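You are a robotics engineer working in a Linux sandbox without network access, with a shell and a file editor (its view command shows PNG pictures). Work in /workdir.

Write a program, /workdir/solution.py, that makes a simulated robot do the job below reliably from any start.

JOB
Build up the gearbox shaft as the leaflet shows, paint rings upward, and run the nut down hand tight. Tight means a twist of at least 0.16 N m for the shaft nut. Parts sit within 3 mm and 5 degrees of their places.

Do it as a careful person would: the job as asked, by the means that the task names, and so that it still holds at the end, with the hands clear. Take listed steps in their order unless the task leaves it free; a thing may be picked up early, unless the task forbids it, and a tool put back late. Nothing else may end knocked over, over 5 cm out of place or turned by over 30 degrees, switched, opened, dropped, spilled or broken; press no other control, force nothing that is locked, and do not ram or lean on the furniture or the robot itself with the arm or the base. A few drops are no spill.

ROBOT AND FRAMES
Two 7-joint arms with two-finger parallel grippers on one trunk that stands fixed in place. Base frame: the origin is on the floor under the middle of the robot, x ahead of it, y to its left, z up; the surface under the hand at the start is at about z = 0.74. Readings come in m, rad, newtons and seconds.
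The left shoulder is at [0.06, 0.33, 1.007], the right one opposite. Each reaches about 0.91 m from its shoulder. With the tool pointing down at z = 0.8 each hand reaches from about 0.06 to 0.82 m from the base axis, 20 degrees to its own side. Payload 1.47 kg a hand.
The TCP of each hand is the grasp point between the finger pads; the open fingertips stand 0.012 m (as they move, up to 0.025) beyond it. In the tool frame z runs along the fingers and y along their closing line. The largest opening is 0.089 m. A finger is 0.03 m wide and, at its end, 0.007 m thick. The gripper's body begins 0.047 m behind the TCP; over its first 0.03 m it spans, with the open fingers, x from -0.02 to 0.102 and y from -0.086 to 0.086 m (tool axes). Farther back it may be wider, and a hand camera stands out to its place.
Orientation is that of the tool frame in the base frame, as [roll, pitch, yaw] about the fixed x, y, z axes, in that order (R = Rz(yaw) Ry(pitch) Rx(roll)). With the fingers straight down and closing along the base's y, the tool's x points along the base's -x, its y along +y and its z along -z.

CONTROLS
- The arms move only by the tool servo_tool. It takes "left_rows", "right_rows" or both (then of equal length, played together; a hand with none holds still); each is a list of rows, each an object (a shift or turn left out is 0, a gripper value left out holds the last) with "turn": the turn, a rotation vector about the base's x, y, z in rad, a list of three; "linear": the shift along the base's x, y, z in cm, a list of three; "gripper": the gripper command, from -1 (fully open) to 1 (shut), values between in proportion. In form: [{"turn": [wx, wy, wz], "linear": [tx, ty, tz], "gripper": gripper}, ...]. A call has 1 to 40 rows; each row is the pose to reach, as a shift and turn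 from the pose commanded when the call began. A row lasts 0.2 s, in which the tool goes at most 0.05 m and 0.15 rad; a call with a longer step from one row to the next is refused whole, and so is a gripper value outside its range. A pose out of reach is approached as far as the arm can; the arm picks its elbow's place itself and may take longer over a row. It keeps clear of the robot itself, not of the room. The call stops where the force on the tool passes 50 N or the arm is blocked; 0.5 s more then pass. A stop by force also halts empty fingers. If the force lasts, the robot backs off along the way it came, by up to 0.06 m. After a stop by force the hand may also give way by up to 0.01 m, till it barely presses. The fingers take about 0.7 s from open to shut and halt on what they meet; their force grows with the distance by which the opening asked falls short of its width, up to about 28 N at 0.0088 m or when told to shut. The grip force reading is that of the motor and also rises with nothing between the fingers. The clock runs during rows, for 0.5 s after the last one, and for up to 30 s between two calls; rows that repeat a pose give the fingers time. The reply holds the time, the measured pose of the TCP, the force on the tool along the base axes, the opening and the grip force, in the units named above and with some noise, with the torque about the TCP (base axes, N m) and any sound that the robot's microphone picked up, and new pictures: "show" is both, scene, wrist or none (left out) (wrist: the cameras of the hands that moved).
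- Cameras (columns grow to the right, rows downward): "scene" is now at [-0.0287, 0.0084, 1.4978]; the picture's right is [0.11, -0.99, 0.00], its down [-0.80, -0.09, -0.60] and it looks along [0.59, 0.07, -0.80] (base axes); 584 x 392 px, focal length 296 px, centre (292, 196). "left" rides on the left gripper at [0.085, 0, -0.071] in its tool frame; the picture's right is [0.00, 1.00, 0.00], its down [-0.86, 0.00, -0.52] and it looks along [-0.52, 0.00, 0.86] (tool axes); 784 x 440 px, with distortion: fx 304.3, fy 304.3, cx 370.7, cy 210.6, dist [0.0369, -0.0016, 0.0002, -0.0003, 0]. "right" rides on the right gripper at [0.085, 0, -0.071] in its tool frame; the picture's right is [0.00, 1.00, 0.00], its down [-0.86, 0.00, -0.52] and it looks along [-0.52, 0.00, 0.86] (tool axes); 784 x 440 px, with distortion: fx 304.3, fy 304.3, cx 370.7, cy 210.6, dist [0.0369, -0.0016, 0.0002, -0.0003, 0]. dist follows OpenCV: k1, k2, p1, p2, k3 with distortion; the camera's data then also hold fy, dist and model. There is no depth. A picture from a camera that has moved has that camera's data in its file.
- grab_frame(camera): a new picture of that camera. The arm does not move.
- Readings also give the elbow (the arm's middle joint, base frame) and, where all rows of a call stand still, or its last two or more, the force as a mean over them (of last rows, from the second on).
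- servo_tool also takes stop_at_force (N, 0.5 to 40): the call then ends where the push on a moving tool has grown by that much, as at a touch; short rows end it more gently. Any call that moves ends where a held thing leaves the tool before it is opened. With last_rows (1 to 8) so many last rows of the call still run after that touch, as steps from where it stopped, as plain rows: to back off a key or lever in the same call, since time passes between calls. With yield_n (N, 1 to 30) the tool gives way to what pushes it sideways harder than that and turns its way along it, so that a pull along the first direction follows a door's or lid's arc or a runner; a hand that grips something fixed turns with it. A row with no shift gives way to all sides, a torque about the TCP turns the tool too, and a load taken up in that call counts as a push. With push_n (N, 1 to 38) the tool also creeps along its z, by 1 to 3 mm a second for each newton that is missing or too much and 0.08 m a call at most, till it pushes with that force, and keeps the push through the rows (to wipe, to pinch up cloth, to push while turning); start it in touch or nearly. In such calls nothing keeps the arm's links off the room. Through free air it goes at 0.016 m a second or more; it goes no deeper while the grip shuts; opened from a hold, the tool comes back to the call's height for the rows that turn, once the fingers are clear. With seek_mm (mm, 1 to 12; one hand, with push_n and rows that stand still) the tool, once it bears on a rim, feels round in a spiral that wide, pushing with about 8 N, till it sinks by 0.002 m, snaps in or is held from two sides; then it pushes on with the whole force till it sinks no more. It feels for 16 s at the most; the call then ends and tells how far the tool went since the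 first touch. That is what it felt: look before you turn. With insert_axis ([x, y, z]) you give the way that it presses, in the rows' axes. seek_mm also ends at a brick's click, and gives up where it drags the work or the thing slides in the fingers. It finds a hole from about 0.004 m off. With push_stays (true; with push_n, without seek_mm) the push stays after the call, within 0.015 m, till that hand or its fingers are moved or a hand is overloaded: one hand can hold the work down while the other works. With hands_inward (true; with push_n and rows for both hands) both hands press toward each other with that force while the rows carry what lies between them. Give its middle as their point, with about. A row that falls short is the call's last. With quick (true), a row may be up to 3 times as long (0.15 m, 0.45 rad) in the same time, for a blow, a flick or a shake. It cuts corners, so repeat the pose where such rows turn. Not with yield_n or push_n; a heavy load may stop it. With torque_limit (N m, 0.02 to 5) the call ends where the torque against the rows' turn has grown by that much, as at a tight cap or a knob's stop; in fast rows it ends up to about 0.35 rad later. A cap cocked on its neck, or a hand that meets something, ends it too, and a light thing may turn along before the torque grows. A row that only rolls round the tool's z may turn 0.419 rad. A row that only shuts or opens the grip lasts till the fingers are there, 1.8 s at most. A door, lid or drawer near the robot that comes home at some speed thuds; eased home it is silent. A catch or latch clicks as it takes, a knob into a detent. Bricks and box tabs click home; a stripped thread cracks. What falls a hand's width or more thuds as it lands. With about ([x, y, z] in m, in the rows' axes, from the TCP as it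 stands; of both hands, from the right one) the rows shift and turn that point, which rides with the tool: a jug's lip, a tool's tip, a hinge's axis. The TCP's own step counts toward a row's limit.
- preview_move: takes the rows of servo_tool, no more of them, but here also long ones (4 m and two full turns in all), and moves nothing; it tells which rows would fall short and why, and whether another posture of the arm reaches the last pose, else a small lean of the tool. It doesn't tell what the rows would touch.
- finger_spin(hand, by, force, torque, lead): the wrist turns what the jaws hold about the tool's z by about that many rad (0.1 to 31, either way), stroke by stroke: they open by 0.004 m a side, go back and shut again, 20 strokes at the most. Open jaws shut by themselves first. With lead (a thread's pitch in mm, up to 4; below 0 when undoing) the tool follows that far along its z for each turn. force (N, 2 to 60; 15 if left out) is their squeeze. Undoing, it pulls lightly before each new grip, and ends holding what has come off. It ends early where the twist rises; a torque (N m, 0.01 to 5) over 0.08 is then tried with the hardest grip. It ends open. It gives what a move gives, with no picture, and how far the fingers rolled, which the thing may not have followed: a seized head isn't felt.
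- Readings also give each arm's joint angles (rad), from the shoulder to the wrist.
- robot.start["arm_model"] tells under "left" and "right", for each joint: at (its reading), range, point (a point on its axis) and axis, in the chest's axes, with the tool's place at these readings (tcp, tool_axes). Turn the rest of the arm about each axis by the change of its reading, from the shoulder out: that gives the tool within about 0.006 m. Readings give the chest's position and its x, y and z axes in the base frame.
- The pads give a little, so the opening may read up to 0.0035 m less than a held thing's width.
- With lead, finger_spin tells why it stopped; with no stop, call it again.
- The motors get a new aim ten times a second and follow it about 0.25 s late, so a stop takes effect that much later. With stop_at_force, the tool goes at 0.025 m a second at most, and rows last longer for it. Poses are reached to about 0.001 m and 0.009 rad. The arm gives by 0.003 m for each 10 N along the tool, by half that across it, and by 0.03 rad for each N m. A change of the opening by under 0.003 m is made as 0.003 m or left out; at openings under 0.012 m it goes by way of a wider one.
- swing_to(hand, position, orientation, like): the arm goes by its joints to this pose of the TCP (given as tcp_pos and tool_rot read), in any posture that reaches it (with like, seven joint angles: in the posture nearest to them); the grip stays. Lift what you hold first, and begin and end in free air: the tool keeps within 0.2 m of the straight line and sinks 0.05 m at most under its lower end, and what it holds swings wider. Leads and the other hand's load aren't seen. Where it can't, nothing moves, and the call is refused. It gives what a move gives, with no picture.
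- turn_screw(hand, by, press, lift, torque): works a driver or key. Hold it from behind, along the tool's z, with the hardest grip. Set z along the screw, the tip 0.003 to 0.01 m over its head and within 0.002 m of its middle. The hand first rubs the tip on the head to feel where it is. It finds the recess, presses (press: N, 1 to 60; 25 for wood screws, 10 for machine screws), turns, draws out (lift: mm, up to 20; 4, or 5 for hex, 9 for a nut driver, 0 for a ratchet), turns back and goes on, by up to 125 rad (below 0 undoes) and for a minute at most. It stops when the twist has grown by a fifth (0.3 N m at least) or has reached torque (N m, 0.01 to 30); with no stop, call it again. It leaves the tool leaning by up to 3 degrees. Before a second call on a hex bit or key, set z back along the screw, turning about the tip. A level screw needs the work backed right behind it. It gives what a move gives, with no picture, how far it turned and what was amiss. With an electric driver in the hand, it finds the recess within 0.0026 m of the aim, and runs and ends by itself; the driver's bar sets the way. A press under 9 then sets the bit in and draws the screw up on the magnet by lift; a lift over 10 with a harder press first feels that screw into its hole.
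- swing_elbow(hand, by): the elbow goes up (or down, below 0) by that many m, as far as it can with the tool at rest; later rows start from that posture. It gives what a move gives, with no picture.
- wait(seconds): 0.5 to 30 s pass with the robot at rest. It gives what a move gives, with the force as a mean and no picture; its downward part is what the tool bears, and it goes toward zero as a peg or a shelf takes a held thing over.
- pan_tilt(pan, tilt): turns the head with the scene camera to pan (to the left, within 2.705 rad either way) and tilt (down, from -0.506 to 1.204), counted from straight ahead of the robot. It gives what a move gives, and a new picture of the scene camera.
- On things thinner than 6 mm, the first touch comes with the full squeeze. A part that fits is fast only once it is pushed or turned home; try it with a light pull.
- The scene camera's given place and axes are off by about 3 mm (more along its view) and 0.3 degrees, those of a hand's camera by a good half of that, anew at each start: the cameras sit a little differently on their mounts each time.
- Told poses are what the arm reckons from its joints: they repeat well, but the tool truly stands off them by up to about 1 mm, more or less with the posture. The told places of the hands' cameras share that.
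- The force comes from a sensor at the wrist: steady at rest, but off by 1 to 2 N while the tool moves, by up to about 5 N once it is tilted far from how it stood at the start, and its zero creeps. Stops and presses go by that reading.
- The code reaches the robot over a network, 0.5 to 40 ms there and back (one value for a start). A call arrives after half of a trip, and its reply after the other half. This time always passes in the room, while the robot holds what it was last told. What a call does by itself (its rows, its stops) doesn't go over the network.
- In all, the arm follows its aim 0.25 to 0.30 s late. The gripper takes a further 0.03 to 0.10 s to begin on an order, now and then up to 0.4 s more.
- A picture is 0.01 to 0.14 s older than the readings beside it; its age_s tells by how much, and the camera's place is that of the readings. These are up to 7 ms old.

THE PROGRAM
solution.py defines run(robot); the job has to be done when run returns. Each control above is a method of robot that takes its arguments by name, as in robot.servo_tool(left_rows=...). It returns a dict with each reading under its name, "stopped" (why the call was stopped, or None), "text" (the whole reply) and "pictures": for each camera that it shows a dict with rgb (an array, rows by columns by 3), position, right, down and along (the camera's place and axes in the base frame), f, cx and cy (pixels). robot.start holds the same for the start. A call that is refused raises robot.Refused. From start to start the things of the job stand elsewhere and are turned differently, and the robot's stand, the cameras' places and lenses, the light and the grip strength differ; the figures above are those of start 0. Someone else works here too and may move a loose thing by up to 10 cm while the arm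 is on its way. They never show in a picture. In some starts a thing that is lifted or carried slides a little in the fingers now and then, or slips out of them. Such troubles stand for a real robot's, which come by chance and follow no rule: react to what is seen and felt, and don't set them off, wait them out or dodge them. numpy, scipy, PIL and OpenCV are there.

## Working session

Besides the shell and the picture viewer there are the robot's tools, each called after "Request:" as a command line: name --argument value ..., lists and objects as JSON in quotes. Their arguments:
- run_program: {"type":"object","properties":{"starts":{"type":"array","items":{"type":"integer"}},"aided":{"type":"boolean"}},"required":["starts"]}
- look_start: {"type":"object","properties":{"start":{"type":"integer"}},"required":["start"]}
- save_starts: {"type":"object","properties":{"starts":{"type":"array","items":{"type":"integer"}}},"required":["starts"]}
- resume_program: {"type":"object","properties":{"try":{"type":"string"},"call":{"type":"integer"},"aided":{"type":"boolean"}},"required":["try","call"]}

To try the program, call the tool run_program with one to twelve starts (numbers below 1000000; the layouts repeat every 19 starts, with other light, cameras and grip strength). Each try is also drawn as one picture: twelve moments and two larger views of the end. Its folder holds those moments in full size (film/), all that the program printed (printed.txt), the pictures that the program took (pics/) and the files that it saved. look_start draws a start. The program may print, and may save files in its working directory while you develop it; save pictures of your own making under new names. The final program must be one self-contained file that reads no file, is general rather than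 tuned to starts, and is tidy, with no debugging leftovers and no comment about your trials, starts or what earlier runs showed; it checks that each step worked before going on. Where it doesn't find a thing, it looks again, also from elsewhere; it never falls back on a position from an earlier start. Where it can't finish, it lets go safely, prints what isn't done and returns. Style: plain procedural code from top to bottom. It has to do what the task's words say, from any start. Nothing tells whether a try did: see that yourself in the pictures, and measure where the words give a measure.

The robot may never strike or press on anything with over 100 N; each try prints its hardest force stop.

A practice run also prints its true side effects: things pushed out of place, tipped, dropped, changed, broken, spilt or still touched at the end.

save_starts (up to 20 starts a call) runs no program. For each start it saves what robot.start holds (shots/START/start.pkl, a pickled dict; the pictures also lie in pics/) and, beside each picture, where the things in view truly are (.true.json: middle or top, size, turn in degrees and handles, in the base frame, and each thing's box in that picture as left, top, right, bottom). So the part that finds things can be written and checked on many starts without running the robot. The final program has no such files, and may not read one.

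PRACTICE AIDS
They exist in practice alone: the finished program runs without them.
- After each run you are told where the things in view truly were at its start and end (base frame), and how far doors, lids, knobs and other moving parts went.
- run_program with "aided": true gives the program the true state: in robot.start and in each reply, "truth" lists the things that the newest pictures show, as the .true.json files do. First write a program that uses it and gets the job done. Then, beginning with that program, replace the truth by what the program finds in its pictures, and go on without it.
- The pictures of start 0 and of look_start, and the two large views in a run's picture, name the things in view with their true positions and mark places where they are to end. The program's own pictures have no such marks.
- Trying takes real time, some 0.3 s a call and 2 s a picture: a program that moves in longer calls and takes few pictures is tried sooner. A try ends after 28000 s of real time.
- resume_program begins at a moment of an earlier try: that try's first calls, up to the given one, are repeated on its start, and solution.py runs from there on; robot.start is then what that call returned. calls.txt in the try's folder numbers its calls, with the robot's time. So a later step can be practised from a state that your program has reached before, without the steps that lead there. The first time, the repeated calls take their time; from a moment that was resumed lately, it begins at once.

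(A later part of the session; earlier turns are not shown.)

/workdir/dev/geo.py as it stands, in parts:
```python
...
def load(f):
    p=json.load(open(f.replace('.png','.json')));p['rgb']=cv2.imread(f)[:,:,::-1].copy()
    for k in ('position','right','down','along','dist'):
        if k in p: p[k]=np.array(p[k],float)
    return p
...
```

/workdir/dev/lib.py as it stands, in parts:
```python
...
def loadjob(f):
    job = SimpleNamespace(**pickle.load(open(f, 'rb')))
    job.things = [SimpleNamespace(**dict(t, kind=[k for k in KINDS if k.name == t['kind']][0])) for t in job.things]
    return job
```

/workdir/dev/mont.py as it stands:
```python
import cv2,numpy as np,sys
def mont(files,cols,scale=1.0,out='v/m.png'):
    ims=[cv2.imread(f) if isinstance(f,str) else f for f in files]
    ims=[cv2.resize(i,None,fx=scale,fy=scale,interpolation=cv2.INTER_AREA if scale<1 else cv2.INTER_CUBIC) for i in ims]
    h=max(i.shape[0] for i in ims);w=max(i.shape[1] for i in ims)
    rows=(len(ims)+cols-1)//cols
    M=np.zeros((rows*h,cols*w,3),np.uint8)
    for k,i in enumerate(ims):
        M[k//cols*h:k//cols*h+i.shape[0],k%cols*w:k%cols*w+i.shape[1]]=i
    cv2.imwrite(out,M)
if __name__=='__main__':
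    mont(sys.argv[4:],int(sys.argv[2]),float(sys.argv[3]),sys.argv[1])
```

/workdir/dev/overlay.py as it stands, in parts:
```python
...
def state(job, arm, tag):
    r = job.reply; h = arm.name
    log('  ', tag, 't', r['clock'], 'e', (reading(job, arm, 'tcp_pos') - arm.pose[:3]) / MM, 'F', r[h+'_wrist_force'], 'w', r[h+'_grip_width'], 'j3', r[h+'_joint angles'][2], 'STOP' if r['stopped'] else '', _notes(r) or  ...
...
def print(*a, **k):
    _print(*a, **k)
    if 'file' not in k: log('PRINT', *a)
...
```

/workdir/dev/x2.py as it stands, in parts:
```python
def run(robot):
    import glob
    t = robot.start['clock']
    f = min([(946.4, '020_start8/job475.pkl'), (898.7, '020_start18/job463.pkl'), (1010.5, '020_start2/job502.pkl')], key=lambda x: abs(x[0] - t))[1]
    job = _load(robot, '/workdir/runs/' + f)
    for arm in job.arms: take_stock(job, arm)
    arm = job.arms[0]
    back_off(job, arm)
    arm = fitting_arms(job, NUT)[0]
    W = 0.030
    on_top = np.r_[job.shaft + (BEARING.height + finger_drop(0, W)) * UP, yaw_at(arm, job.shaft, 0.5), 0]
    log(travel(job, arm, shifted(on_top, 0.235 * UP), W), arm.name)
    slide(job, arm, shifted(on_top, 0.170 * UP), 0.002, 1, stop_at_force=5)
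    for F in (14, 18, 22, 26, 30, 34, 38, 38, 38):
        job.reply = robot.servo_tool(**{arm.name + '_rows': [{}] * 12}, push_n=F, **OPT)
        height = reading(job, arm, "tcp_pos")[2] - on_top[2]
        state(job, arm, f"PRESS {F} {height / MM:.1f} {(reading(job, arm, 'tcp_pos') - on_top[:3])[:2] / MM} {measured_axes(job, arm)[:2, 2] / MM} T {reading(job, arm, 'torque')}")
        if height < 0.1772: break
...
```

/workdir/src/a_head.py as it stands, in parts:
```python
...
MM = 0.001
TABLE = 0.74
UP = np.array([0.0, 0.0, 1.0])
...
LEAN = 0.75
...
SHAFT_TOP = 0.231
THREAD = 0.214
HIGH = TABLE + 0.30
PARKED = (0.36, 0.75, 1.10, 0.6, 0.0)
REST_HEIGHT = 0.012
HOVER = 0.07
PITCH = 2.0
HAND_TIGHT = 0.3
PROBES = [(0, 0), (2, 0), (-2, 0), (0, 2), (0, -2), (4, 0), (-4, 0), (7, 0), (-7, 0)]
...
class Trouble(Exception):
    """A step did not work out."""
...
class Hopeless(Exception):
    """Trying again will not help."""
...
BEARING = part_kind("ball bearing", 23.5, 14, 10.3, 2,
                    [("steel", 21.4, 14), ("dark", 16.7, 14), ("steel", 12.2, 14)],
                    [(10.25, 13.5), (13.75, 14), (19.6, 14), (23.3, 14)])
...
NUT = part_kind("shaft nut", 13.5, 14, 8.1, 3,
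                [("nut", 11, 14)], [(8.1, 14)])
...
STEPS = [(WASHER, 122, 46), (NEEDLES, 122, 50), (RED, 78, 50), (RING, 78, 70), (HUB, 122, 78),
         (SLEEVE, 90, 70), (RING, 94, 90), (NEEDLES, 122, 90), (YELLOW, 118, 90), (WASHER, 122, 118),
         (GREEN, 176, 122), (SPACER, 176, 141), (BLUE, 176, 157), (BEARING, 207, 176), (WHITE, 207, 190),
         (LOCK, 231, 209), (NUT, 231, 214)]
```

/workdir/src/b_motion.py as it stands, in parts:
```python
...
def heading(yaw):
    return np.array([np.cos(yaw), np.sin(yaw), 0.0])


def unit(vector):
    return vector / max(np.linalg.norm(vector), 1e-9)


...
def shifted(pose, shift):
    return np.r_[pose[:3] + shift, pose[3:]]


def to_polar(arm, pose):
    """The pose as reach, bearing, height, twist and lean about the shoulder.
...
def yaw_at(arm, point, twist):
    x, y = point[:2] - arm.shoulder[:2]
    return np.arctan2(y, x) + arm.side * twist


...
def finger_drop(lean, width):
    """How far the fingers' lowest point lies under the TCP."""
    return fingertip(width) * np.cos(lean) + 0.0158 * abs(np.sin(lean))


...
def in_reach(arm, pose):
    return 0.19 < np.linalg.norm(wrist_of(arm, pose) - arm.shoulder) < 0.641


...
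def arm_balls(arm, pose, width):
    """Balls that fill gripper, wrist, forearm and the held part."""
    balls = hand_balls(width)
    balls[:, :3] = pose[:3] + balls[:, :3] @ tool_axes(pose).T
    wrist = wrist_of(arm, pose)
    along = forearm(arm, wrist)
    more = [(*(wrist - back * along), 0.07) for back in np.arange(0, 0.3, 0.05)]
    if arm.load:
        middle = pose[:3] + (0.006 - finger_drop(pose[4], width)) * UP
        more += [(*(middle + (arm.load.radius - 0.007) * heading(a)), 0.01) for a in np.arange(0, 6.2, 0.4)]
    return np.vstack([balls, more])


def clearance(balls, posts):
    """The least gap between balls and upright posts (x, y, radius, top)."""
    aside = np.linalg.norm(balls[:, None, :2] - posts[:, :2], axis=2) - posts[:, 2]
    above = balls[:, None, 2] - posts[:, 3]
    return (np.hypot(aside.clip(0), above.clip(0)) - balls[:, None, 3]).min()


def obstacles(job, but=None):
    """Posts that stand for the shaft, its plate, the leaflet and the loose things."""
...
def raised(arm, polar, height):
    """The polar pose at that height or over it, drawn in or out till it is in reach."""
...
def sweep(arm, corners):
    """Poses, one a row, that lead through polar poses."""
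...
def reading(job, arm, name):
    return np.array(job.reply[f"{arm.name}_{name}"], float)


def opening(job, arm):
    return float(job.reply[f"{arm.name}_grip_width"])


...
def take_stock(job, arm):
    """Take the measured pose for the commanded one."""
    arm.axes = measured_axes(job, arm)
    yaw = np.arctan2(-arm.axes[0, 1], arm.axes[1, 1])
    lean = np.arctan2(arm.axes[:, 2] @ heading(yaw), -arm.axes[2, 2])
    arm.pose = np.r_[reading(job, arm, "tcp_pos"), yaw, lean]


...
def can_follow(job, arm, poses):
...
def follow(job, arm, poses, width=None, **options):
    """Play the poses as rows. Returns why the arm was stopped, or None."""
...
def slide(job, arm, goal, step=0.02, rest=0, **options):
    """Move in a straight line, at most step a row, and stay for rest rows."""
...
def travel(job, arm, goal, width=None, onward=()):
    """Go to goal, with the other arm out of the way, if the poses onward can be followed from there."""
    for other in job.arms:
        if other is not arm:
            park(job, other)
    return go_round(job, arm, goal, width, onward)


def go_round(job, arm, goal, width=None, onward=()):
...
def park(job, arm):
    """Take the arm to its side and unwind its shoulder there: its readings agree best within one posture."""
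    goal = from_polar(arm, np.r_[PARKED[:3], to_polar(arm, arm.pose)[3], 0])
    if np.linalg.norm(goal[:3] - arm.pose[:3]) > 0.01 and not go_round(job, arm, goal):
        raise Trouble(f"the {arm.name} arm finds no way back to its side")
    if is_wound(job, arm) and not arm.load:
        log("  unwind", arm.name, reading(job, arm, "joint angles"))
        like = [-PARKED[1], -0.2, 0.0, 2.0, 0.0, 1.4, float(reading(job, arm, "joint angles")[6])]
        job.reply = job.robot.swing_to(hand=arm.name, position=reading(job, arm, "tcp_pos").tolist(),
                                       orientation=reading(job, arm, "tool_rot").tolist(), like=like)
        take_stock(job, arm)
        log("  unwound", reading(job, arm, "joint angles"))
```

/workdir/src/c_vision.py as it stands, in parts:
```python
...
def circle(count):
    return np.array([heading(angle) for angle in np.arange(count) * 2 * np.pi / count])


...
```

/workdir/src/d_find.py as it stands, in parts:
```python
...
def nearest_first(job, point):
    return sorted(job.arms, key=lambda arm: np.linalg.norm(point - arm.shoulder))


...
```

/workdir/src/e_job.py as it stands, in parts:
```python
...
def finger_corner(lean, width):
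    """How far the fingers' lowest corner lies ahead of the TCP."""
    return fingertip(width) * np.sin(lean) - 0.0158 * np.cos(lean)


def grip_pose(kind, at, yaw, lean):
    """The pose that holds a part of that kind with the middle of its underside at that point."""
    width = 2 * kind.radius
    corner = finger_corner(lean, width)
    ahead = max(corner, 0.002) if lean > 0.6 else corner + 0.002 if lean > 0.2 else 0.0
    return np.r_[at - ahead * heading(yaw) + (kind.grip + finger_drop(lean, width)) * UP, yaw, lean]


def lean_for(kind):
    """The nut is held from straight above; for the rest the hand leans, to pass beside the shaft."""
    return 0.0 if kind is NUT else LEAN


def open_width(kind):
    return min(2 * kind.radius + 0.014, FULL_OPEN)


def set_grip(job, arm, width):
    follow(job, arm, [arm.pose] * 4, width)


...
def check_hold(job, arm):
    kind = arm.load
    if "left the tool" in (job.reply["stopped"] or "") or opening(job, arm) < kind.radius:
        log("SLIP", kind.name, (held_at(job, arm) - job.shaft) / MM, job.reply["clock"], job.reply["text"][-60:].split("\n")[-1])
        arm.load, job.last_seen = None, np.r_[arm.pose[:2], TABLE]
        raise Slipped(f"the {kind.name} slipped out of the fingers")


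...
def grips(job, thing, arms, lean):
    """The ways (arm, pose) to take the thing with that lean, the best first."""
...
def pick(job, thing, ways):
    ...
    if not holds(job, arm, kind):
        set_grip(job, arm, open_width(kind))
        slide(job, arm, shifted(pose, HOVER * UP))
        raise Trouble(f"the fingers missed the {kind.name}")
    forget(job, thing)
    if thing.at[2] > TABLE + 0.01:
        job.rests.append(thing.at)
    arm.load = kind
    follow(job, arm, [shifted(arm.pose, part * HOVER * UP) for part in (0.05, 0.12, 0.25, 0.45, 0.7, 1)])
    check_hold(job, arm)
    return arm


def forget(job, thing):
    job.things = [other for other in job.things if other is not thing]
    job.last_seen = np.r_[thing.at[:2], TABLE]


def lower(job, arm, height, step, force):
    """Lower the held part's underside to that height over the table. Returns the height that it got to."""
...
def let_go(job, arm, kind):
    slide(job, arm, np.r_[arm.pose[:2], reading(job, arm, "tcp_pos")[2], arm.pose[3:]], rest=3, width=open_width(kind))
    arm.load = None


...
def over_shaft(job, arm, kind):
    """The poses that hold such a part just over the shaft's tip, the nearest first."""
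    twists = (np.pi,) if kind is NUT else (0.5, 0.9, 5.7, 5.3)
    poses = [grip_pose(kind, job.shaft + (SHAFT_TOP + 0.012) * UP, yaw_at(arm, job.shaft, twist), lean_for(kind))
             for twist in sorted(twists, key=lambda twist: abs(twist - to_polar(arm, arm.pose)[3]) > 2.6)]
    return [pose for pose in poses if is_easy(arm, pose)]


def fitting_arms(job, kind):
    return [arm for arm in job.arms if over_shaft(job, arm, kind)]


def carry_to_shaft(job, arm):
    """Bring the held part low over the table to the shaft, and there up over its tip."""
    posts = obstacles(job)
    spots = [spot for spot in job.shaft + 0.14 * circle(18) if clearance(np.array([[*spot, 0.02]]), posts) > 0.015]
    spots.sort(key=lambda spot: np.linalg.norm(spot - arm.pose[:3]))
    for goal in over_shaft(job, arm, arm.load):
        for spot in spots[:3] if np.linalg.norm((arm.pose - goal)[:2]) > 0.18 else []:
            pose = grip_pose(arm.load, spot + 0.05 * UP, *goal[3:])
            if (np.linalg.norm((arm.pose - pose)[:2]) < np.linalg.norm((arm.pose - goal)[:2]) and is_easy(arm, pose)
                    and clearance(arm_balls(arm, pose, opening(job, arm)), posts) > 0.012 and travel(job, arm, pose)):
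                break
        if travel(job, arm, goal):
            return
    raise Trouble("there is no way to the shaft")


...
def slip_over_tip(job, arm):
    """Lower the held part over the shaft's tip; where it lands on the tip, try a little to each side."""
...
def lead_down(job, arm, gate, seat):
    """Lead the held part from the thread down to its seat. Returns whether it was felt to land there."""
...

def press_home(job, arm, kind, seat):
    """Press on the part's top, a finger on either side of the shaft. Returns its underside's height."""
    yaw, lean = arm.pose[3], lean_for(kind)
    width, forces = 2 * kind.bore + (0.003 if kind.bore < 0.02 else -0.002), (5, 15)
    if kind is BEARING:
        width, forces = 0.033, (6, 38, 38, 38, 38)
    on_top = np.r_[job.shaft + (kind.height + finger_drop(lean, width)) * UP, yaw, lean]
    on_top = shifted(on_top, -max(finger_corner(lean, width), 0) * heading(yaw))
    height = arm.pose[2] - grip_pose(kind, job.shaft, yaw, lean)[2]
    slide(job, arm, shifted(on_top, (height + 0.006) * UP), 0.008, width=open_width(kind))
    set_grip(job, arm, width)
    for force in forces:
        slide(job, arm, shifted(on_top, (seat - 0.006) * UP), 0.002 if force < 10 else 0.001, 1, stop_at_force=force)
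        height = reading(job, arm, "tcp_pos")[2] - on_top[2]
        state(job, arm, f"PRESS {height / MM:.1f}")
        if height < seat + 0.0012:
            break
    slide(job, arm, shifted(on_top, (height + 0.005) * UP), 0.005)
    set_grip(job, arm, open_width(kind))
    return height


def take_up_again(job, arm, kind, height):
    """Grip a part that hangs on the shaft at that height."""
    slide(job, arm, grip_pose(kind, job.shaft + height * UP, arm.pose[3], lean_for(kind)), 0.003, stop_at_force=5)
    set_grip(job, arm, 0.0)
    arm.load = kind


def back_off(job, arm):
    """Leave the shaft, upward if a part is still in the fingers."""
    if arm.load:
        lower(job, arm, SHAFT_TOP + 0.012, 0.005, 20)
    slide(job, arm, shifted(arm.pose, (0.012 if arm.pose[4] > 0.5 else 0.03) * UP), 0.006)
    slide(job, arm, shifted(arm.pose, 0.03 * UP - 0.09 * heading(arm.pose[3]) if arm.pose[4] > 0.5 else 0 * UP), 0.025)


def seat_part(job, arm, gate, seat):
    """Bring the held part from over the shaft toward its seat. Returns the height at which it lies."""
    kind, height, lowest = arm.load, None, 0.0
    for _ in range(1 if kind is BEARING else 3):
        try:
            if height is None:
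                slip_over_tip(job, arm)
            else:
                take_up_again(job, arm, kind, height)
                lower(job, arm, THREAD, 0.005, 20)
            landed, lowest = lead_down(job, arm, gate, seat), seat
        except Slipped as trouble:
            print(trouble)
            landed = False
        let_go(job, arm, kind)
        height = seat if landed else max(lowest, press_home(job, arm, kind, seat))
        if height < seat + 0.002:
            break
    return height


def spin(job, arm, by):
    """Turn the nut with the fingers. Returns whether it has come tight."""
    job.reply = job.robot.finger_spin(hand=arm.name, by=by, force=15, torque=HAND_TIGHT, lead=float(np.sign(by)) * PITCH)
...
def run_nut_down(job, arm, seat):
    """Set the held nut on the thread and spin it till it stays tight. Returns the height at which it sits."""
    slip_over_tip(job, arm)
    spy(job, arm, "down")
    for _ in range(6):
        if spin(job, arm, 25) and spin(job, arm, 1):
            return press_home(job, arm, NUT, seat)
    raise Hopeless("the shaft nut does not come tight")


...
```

View /workdir/v/m.png

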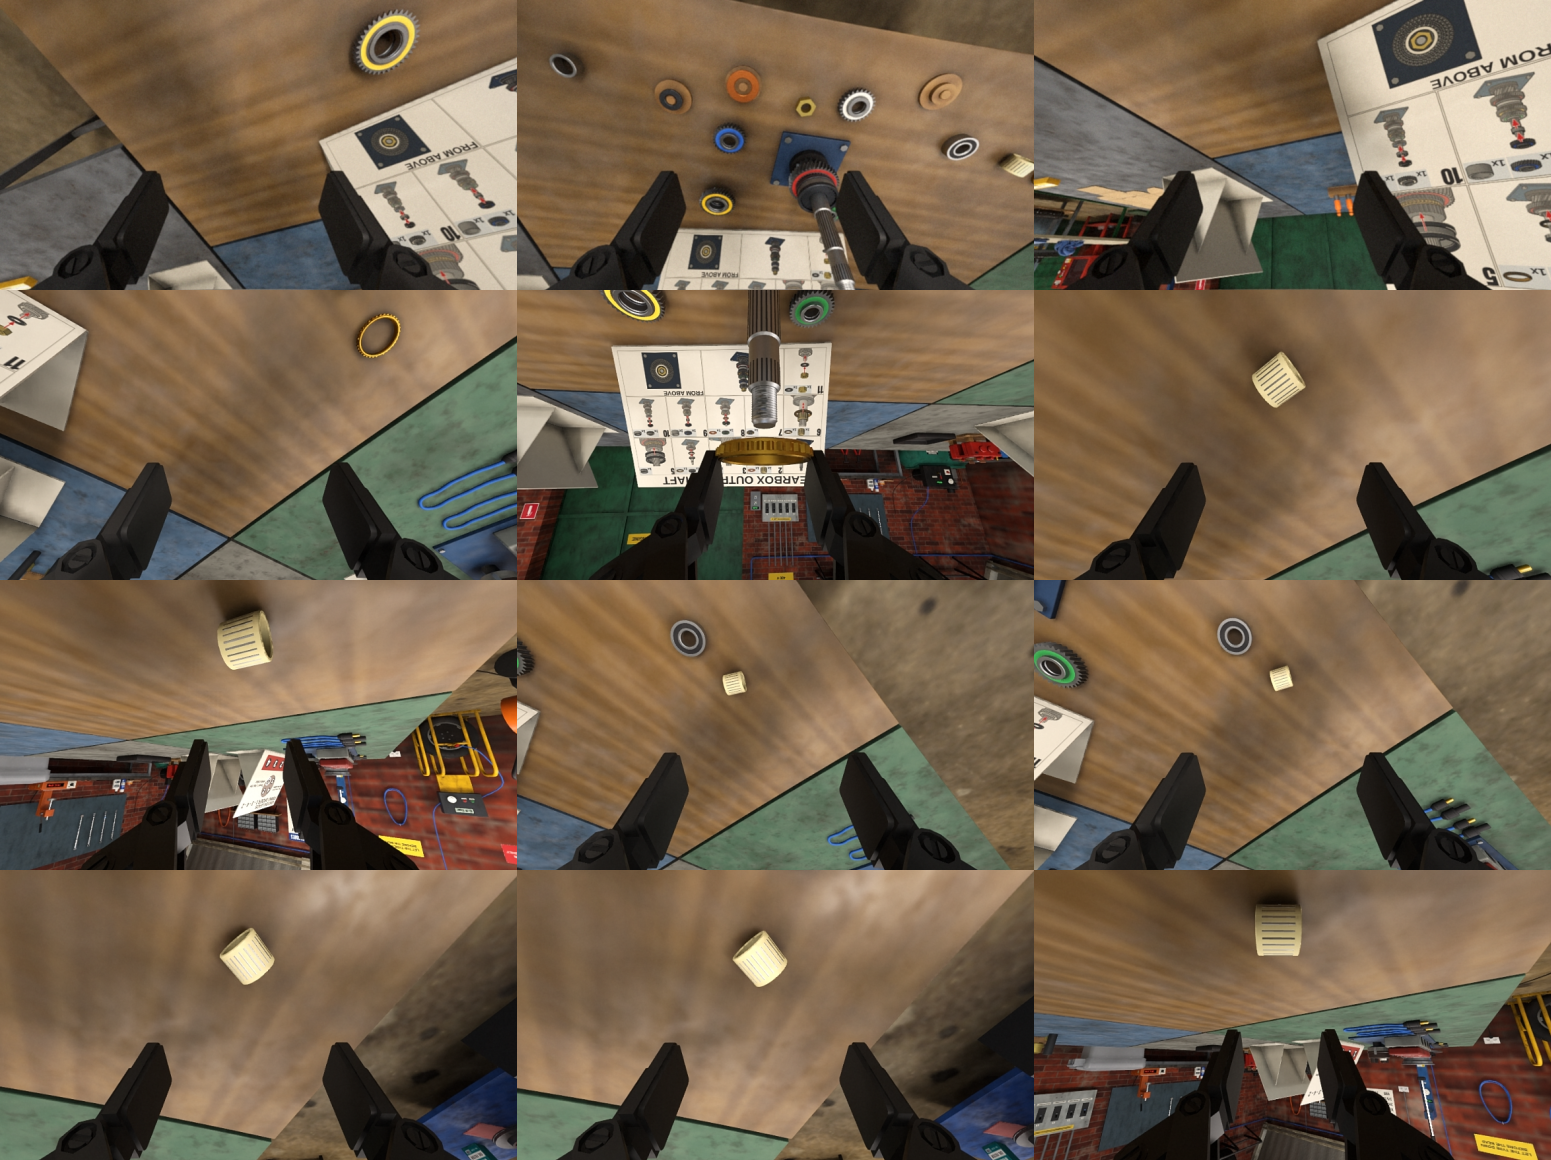

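```bash
cd /workdir && cat > dev/ed.py <<'EOF'
def sub(f,a,b):
    s=open(f).read();assert s.count(a)==1,(f,a,s.count(a));open(f,'w').write(s.replace(a,b))
def fn(f,name,new):
    s=open(f).read();a=s.index('def '+name+'(');b=s.find('\n\n\n',a);b=len(s)-1 if b<0 else b
    open(f,'w').write(s[:a]+new.strip('\n')+s[b:] if new else s[:a]+s[b+3:])
A,B,C,D,E=['src/'+n+'.py' for n in ('a_head','b_motion','c_vision','d_find','e_job')]
EOF
python3 - <<'EOF'
exec(open('/workdir/dev/ed.py').read())
sub(A,"HOVER = 0.07\n","HOVER = 0.07\nCARRY = 0.046\n")
sub(B,"(0.006 - finger_drop(pose[4], width)) * UP","(0.008 - arm.load.grip - finger_drop(pose[4], width)) * UP")
fn(B,'routes','''
def routes(arm, goal):
    """Ways to goal, the lowest first."""
    a, b = to_polar(arm, arm.pose), to_polar(arm, goal)
    ways, lean = [], a[4] if arm.load else 0.0
    if abs(a[3] - b[3]) < 2.5 or arm.load:
        ways += [[raised(arm, a, z), raised(arm, b, z)] for z in sorted((0, TABLE + 0.13, b[2], HIGH))]
    ways.append([raised(arm, a, HIGH), np.r_[PARKED[:3], a[3], lean], np.r_[PARKED[:3], b[3], lean],
                 raised(arm, b, HIGH)])
    return [sweep(arm, [a] + way + [b]) for way in ways]
''')
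fn(B,'travel','''
def travel(job, arm, goal, width=None, onward=(), ways=()):
    """Go to goal, with the other arm out of the way, if the poses onward can be followed from there."""
    for other in job.arms:
        if other is not arm:
            park(job, other)
    return take_way(job, arm, [*ways, *routes(arm, goal)], width, onward)
''')
fn(B,'go_round','''
def take_way(job, arm, ways, width=None, onward=()):
    """Follow the first of those ways that is in reach and touches nothing. Returns whether there is one."""
    posts, widest = obstacles(job), max(width or 0.0, opening(job, arm))
    margin = min(0.012, *(clearance(arm_balls(arm, pose, widest), posts) - 0.002 for pose in (arm.pose, ways[0][-1])))
    for poses in ways:
        if (all(in_reach(arm, pose) and clearance(arm_balls(arm, pose, widest), posts) > margin for pose in poses)
                and can_follow(job, arm, poses + list(onward))):
            stopped = follow(job, arm, poses + poses[-1:], width)
            if arm.load:
                check_hold(job, arm)
            if stopped:
                raise Trouble(stopped)
            return True
    return False
''')
sub(B,"not go_round(job, arm, goal)","not take_way(job, arm, routes(arm, goal))")
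sub(E,"[shifted(arm.pose, part * HOVER * UP) for part in (0.05, 0.12, 0.25, 0.45, 0.7, 1)]","[shifted(arm.pose, part * CARRY * UP) for part in (0.08, 0.2, 0.4, 0.7, 1)]")
fn(E,'carry_to_shaft','''
def exposure(arm, poses, posts):
    """How much of the way the held part spends high up or over other things."""
    points = np.array(poses)[:, :3]
    aside = np.linalg.norm(points[:, None, :2] - posts[:, :2], axis=2) - posts[:, 2] - arm.load.radius
    return np.sum(3 * (points[:, 2] - TABLE - 0.03) + (0.5 - aside.min(1) / 0.02).clip(0, 1))


def low_routes(job, arm, goal):
    """Ways to goal that keep low over the table and rise only beside the shaft, the safest first."""
    start, end = to_polar(arm, arm.pose), to_polar(arm, goal)
    low, ways = shifted(goal, (CARRY - OVER_TIP) * UP), []
    for shift in np.vstack([distance * circle(12) for distance in (0.09, 0.115, 0.15, 0.2)]):
        foot = shifted(low, shift)
        aside = unit(np.cross(UP, (foot - arm.pose)[:3]))
        riser = np.r_[to_polar(arm, foot)[:3], end[3:]]
        for bend in (0, 0.04, -0.04, 0.08, -0.08, 0.15, -0.15):
            bow = np.r_[to_polar(arm, shifted((arm.pose + foot) / 2, bend * aside))[:3], (start + end)[3:] / 2]
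            ways.append(sweep(arm, [start, bow, riser, np.r_[riser[:2], end[2:]], end]))
    posts = obstacles(job)
    return sorted(ways, key=lambda poses: exposure(arm, poses, posts))


def carry_to_shaft(job, arm):
    for goal in over_shaft(job, arm, arm.load):
        if travel(job, arm, goal, ways=low_routes(job, arm, goal)):
            return
    raise Trouble("there is no way to the shaft")
''')
sub(E,"job.shaft + (SHAFT_TOP + 0.012) * UP","job.shaft + OVER_TIP * UP")
sub(A,"THREAD = 0.214\n","OVER_TIP = 0.243\nTHREAD = 0.214\n")
fn(E,'press_home','''
def on_top(job, kind, yaw, lean, width):
    """The pose in which the fingers, astride the shaft, would touch such a part if it lay at table height."""
    ahead = max(finger_corner(lean, width), 0.0) * heading(yaw)
    return np.r_[job.shaft - ahead + (kind.height + finger_drop(lean, width)) * UP, yaw, lean]


def touch_top(job, arm, kind, seat):
    """Press lightly on the part that was just let go. Returns its underside's height."""
    width = 2 * kind.bore + (0.003 if kind.bore < 0.02 else -0.002)
    base = on_top(job, kind, arm.pose[3], lean_for(kind), width)
    height = arm.pose[2] - grip_pose(kind, job.shaft, *base[3:])[2]
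    slide(job, arm, shifted(base, (height + 0.006) * UP), 0.008, width=open_width(kind))
    set_grip(job, arm, width)
    for step, force in ((0.002, 5), (0.001, 15)):
        slide(job, arm, shifted(base, (seat - 0.006) * UP), step, rest=1, stop_at_force=force)
        height = reading(job, arm, "tcp_pos")[2] - base[2]
        state(job, arm, f"PRESS {height / MM:.1f}")
        if height < seat + 0.0012:
            break
    slide(job, arm, shifted(base, (height + 0.005) * UP), 0.005)
    set_grip(job, arm, open_width(kind))
    return height


def press_bearing_home(job, seat):
    """Push the bearing down its tight seat from straight above. Returns its underside's height."""
    width = 0.03
    for arm in nearest_first(job, job.shaft):
        base = on_top(job, BEARING, yaw_at(arm, job.shaft, 0.9), 0.0, width)
        over = shifted(base, (OVER_TIP - BEARING.height) * UP)
        if travel(job, arm, over, width):
            break
    else:
        raise Hopeless("no hand gets over the shaft")
    for turn in (0, 1.2, 0, 1.2):
        over[3] = base[3] + arm.side * turn
        slide(job, arm, over)
        slide(job, arm, np.r_[base[:3] + (seat - 0.006) * UP, over[3:]], 0.002, rest=1, stop_at_force=5)
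        height = reading(job, arm, "tcp_pos")[2] - base[2]
        for force in (18, 28, 38, 38) if height > seat - 0.004 else ():
            job.reply = job.robot.servo_tool(**{f"{arm.name}_rows": [{}] * 15}, push_n=force, yield_n=1.5)
            take_stock(job, arm)
            sunk, height = height - (arm.pose[2] - base[2]), arm.pose[2] - base[2]
            state(job, arm, f"PRESS {force} {height / MM:.1f}")
            if height < seat + 0.002 and sunk < 0.0005:
                break
        slide(job, arm, np.r_[arm.pose[:2], over[2], arm.pose[3:]], 0.008)
        if height < seat + 0.002:
            break
    return height
''')
fn(E,'back_off','''
def back_off(job, arm):
    """Leave the shaft: a leaning, empty hand draws back, any other goes up over the tip."""
    if arm.load:
        lower(job, arm, OVER_TIP, 0.005, 20)
    elif arm.pose[4] < LEAN / 2:
        slide(job, arm, shifted(arm.pose, 0.03 * UP), 0.008)
    else:
        slide(job, arm, shifted(arm.pose, 0.012 * UP), 0.006)
        slide(job, arm, shifted(arm.pose, 0.03 * UP - 0.09 * heading(arm.pose[3])), 0.025)
''')
fn(E,'seat_part','''
def seat_part(job, arm, gate, seat):
    """Bring the held part from over the shaft toward its seat. Returns the height at which it lies."""
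    kind, height, lowest = arm.load, None, 0.0
    for _ in range(3):
        try:
            if height is None:
                slip_over_tip(job, arm)
            else:
                take_up_again(job, arm, kind, height)
                lower(job, arm, THREAD, 0.005, 20)
            landed, lowest = lead_down(job, arm, gate, seat), seat
        except Slipped as trouble:
            print(trouble)
            landed = False
        let_go(job, arm, kind)
        if kind is BEARING:
            return gate
        height = seat if landed else max(lowest, touch_top(job, arm, kind, seat))
        if height < seat + 0.002:
            break
    return height
''')
sub(E,"return press_home(job, arm, NUT, seat)","return touch_top(job, arm, NUT, seat)")
sub(E,'''        back_off(job, arm)
    if height < seat - 0.0025''','''        back_off(job, arm)
    if kind is BEARING:
        height = press_bearing_home(job, seat)
    if height < seat - 0.0025''')
EOF
cat > dev/tcarry.py <<'EOF'
exec(open('/workdir/dev/lib.py').read())
import time
for run in sorted(glob.glob('runs/020_start*')):
    f=sorted(glob.glob(run+'/job*.pkl'),key=lambda f:int(re.findall(r'job(\d+)',f)[0]))[0]
    job=loadjob(f);out=[];t0=time.time()
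    for kind,gate,seat in STEPS:
        T=[t for t in job.things if t.kind is kind]
        if not T: out.append('?');continue
        th=max(T,key=lambda t:t.trust);w=grips(job,th,fitting_arms(job,kind),lean_for(kind));forget(job,th)
        if not w: out.append('nogrip');continue
        arm,pose=w[0];arm.load=kind;arm.pose=shifted(pose,CARRY*UP);posts=obstacles(job);goal=over_shaft(job,arm,kind)[0];W=2*kind.radius
        margin = min(0.012, *(clearance(arm_balls(arm, p, W), posts) - 0.002 for p in (arm.pose, goal)))
        for k,poses in enumerate(low_routes(job,arm,goal)):
            if all(in_reach(arm,p) and clearance(arm_balls(arm,p,W),posts)>margin for p in poses): out.append(f'{k}:{exposure(arm,poses,posts):.0f}/{margin/MM:.0f}');break
        else: out.append('NONE')
        arm.load=None;job.stack=max(job.stack,seat*MM+kind.height)
    print(run[-7:],*out,round(time.time()-t0))
EOF
python3 dev/tcarry.py
```

```text
Traceback (most recent call last):
  File "/workdir/dev/tcarry.py", line 9, in <module>
    th=max(T,key=lambda t:t.trust);w=grips(job,th,fitting_arms(job,kind),lean_for(kind));forget(job,th)
                                     ~~~~~^^^^^^^^^^^^^^^^^^^^^^^^^^^^^^^^^^^^^^^^^^^^^^
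  File "/workdir/src/e_job.py", line 51, in grips
    yaws = thing.angle + np.arange(0.5, 6) * np.pi / 3 if kind is NUT else np.arange(36) * np.pi / 18
           ^^^^^^^^^^^
AttributeError: 'types.SimpleNamespace' object has no attribute 'angle'
```

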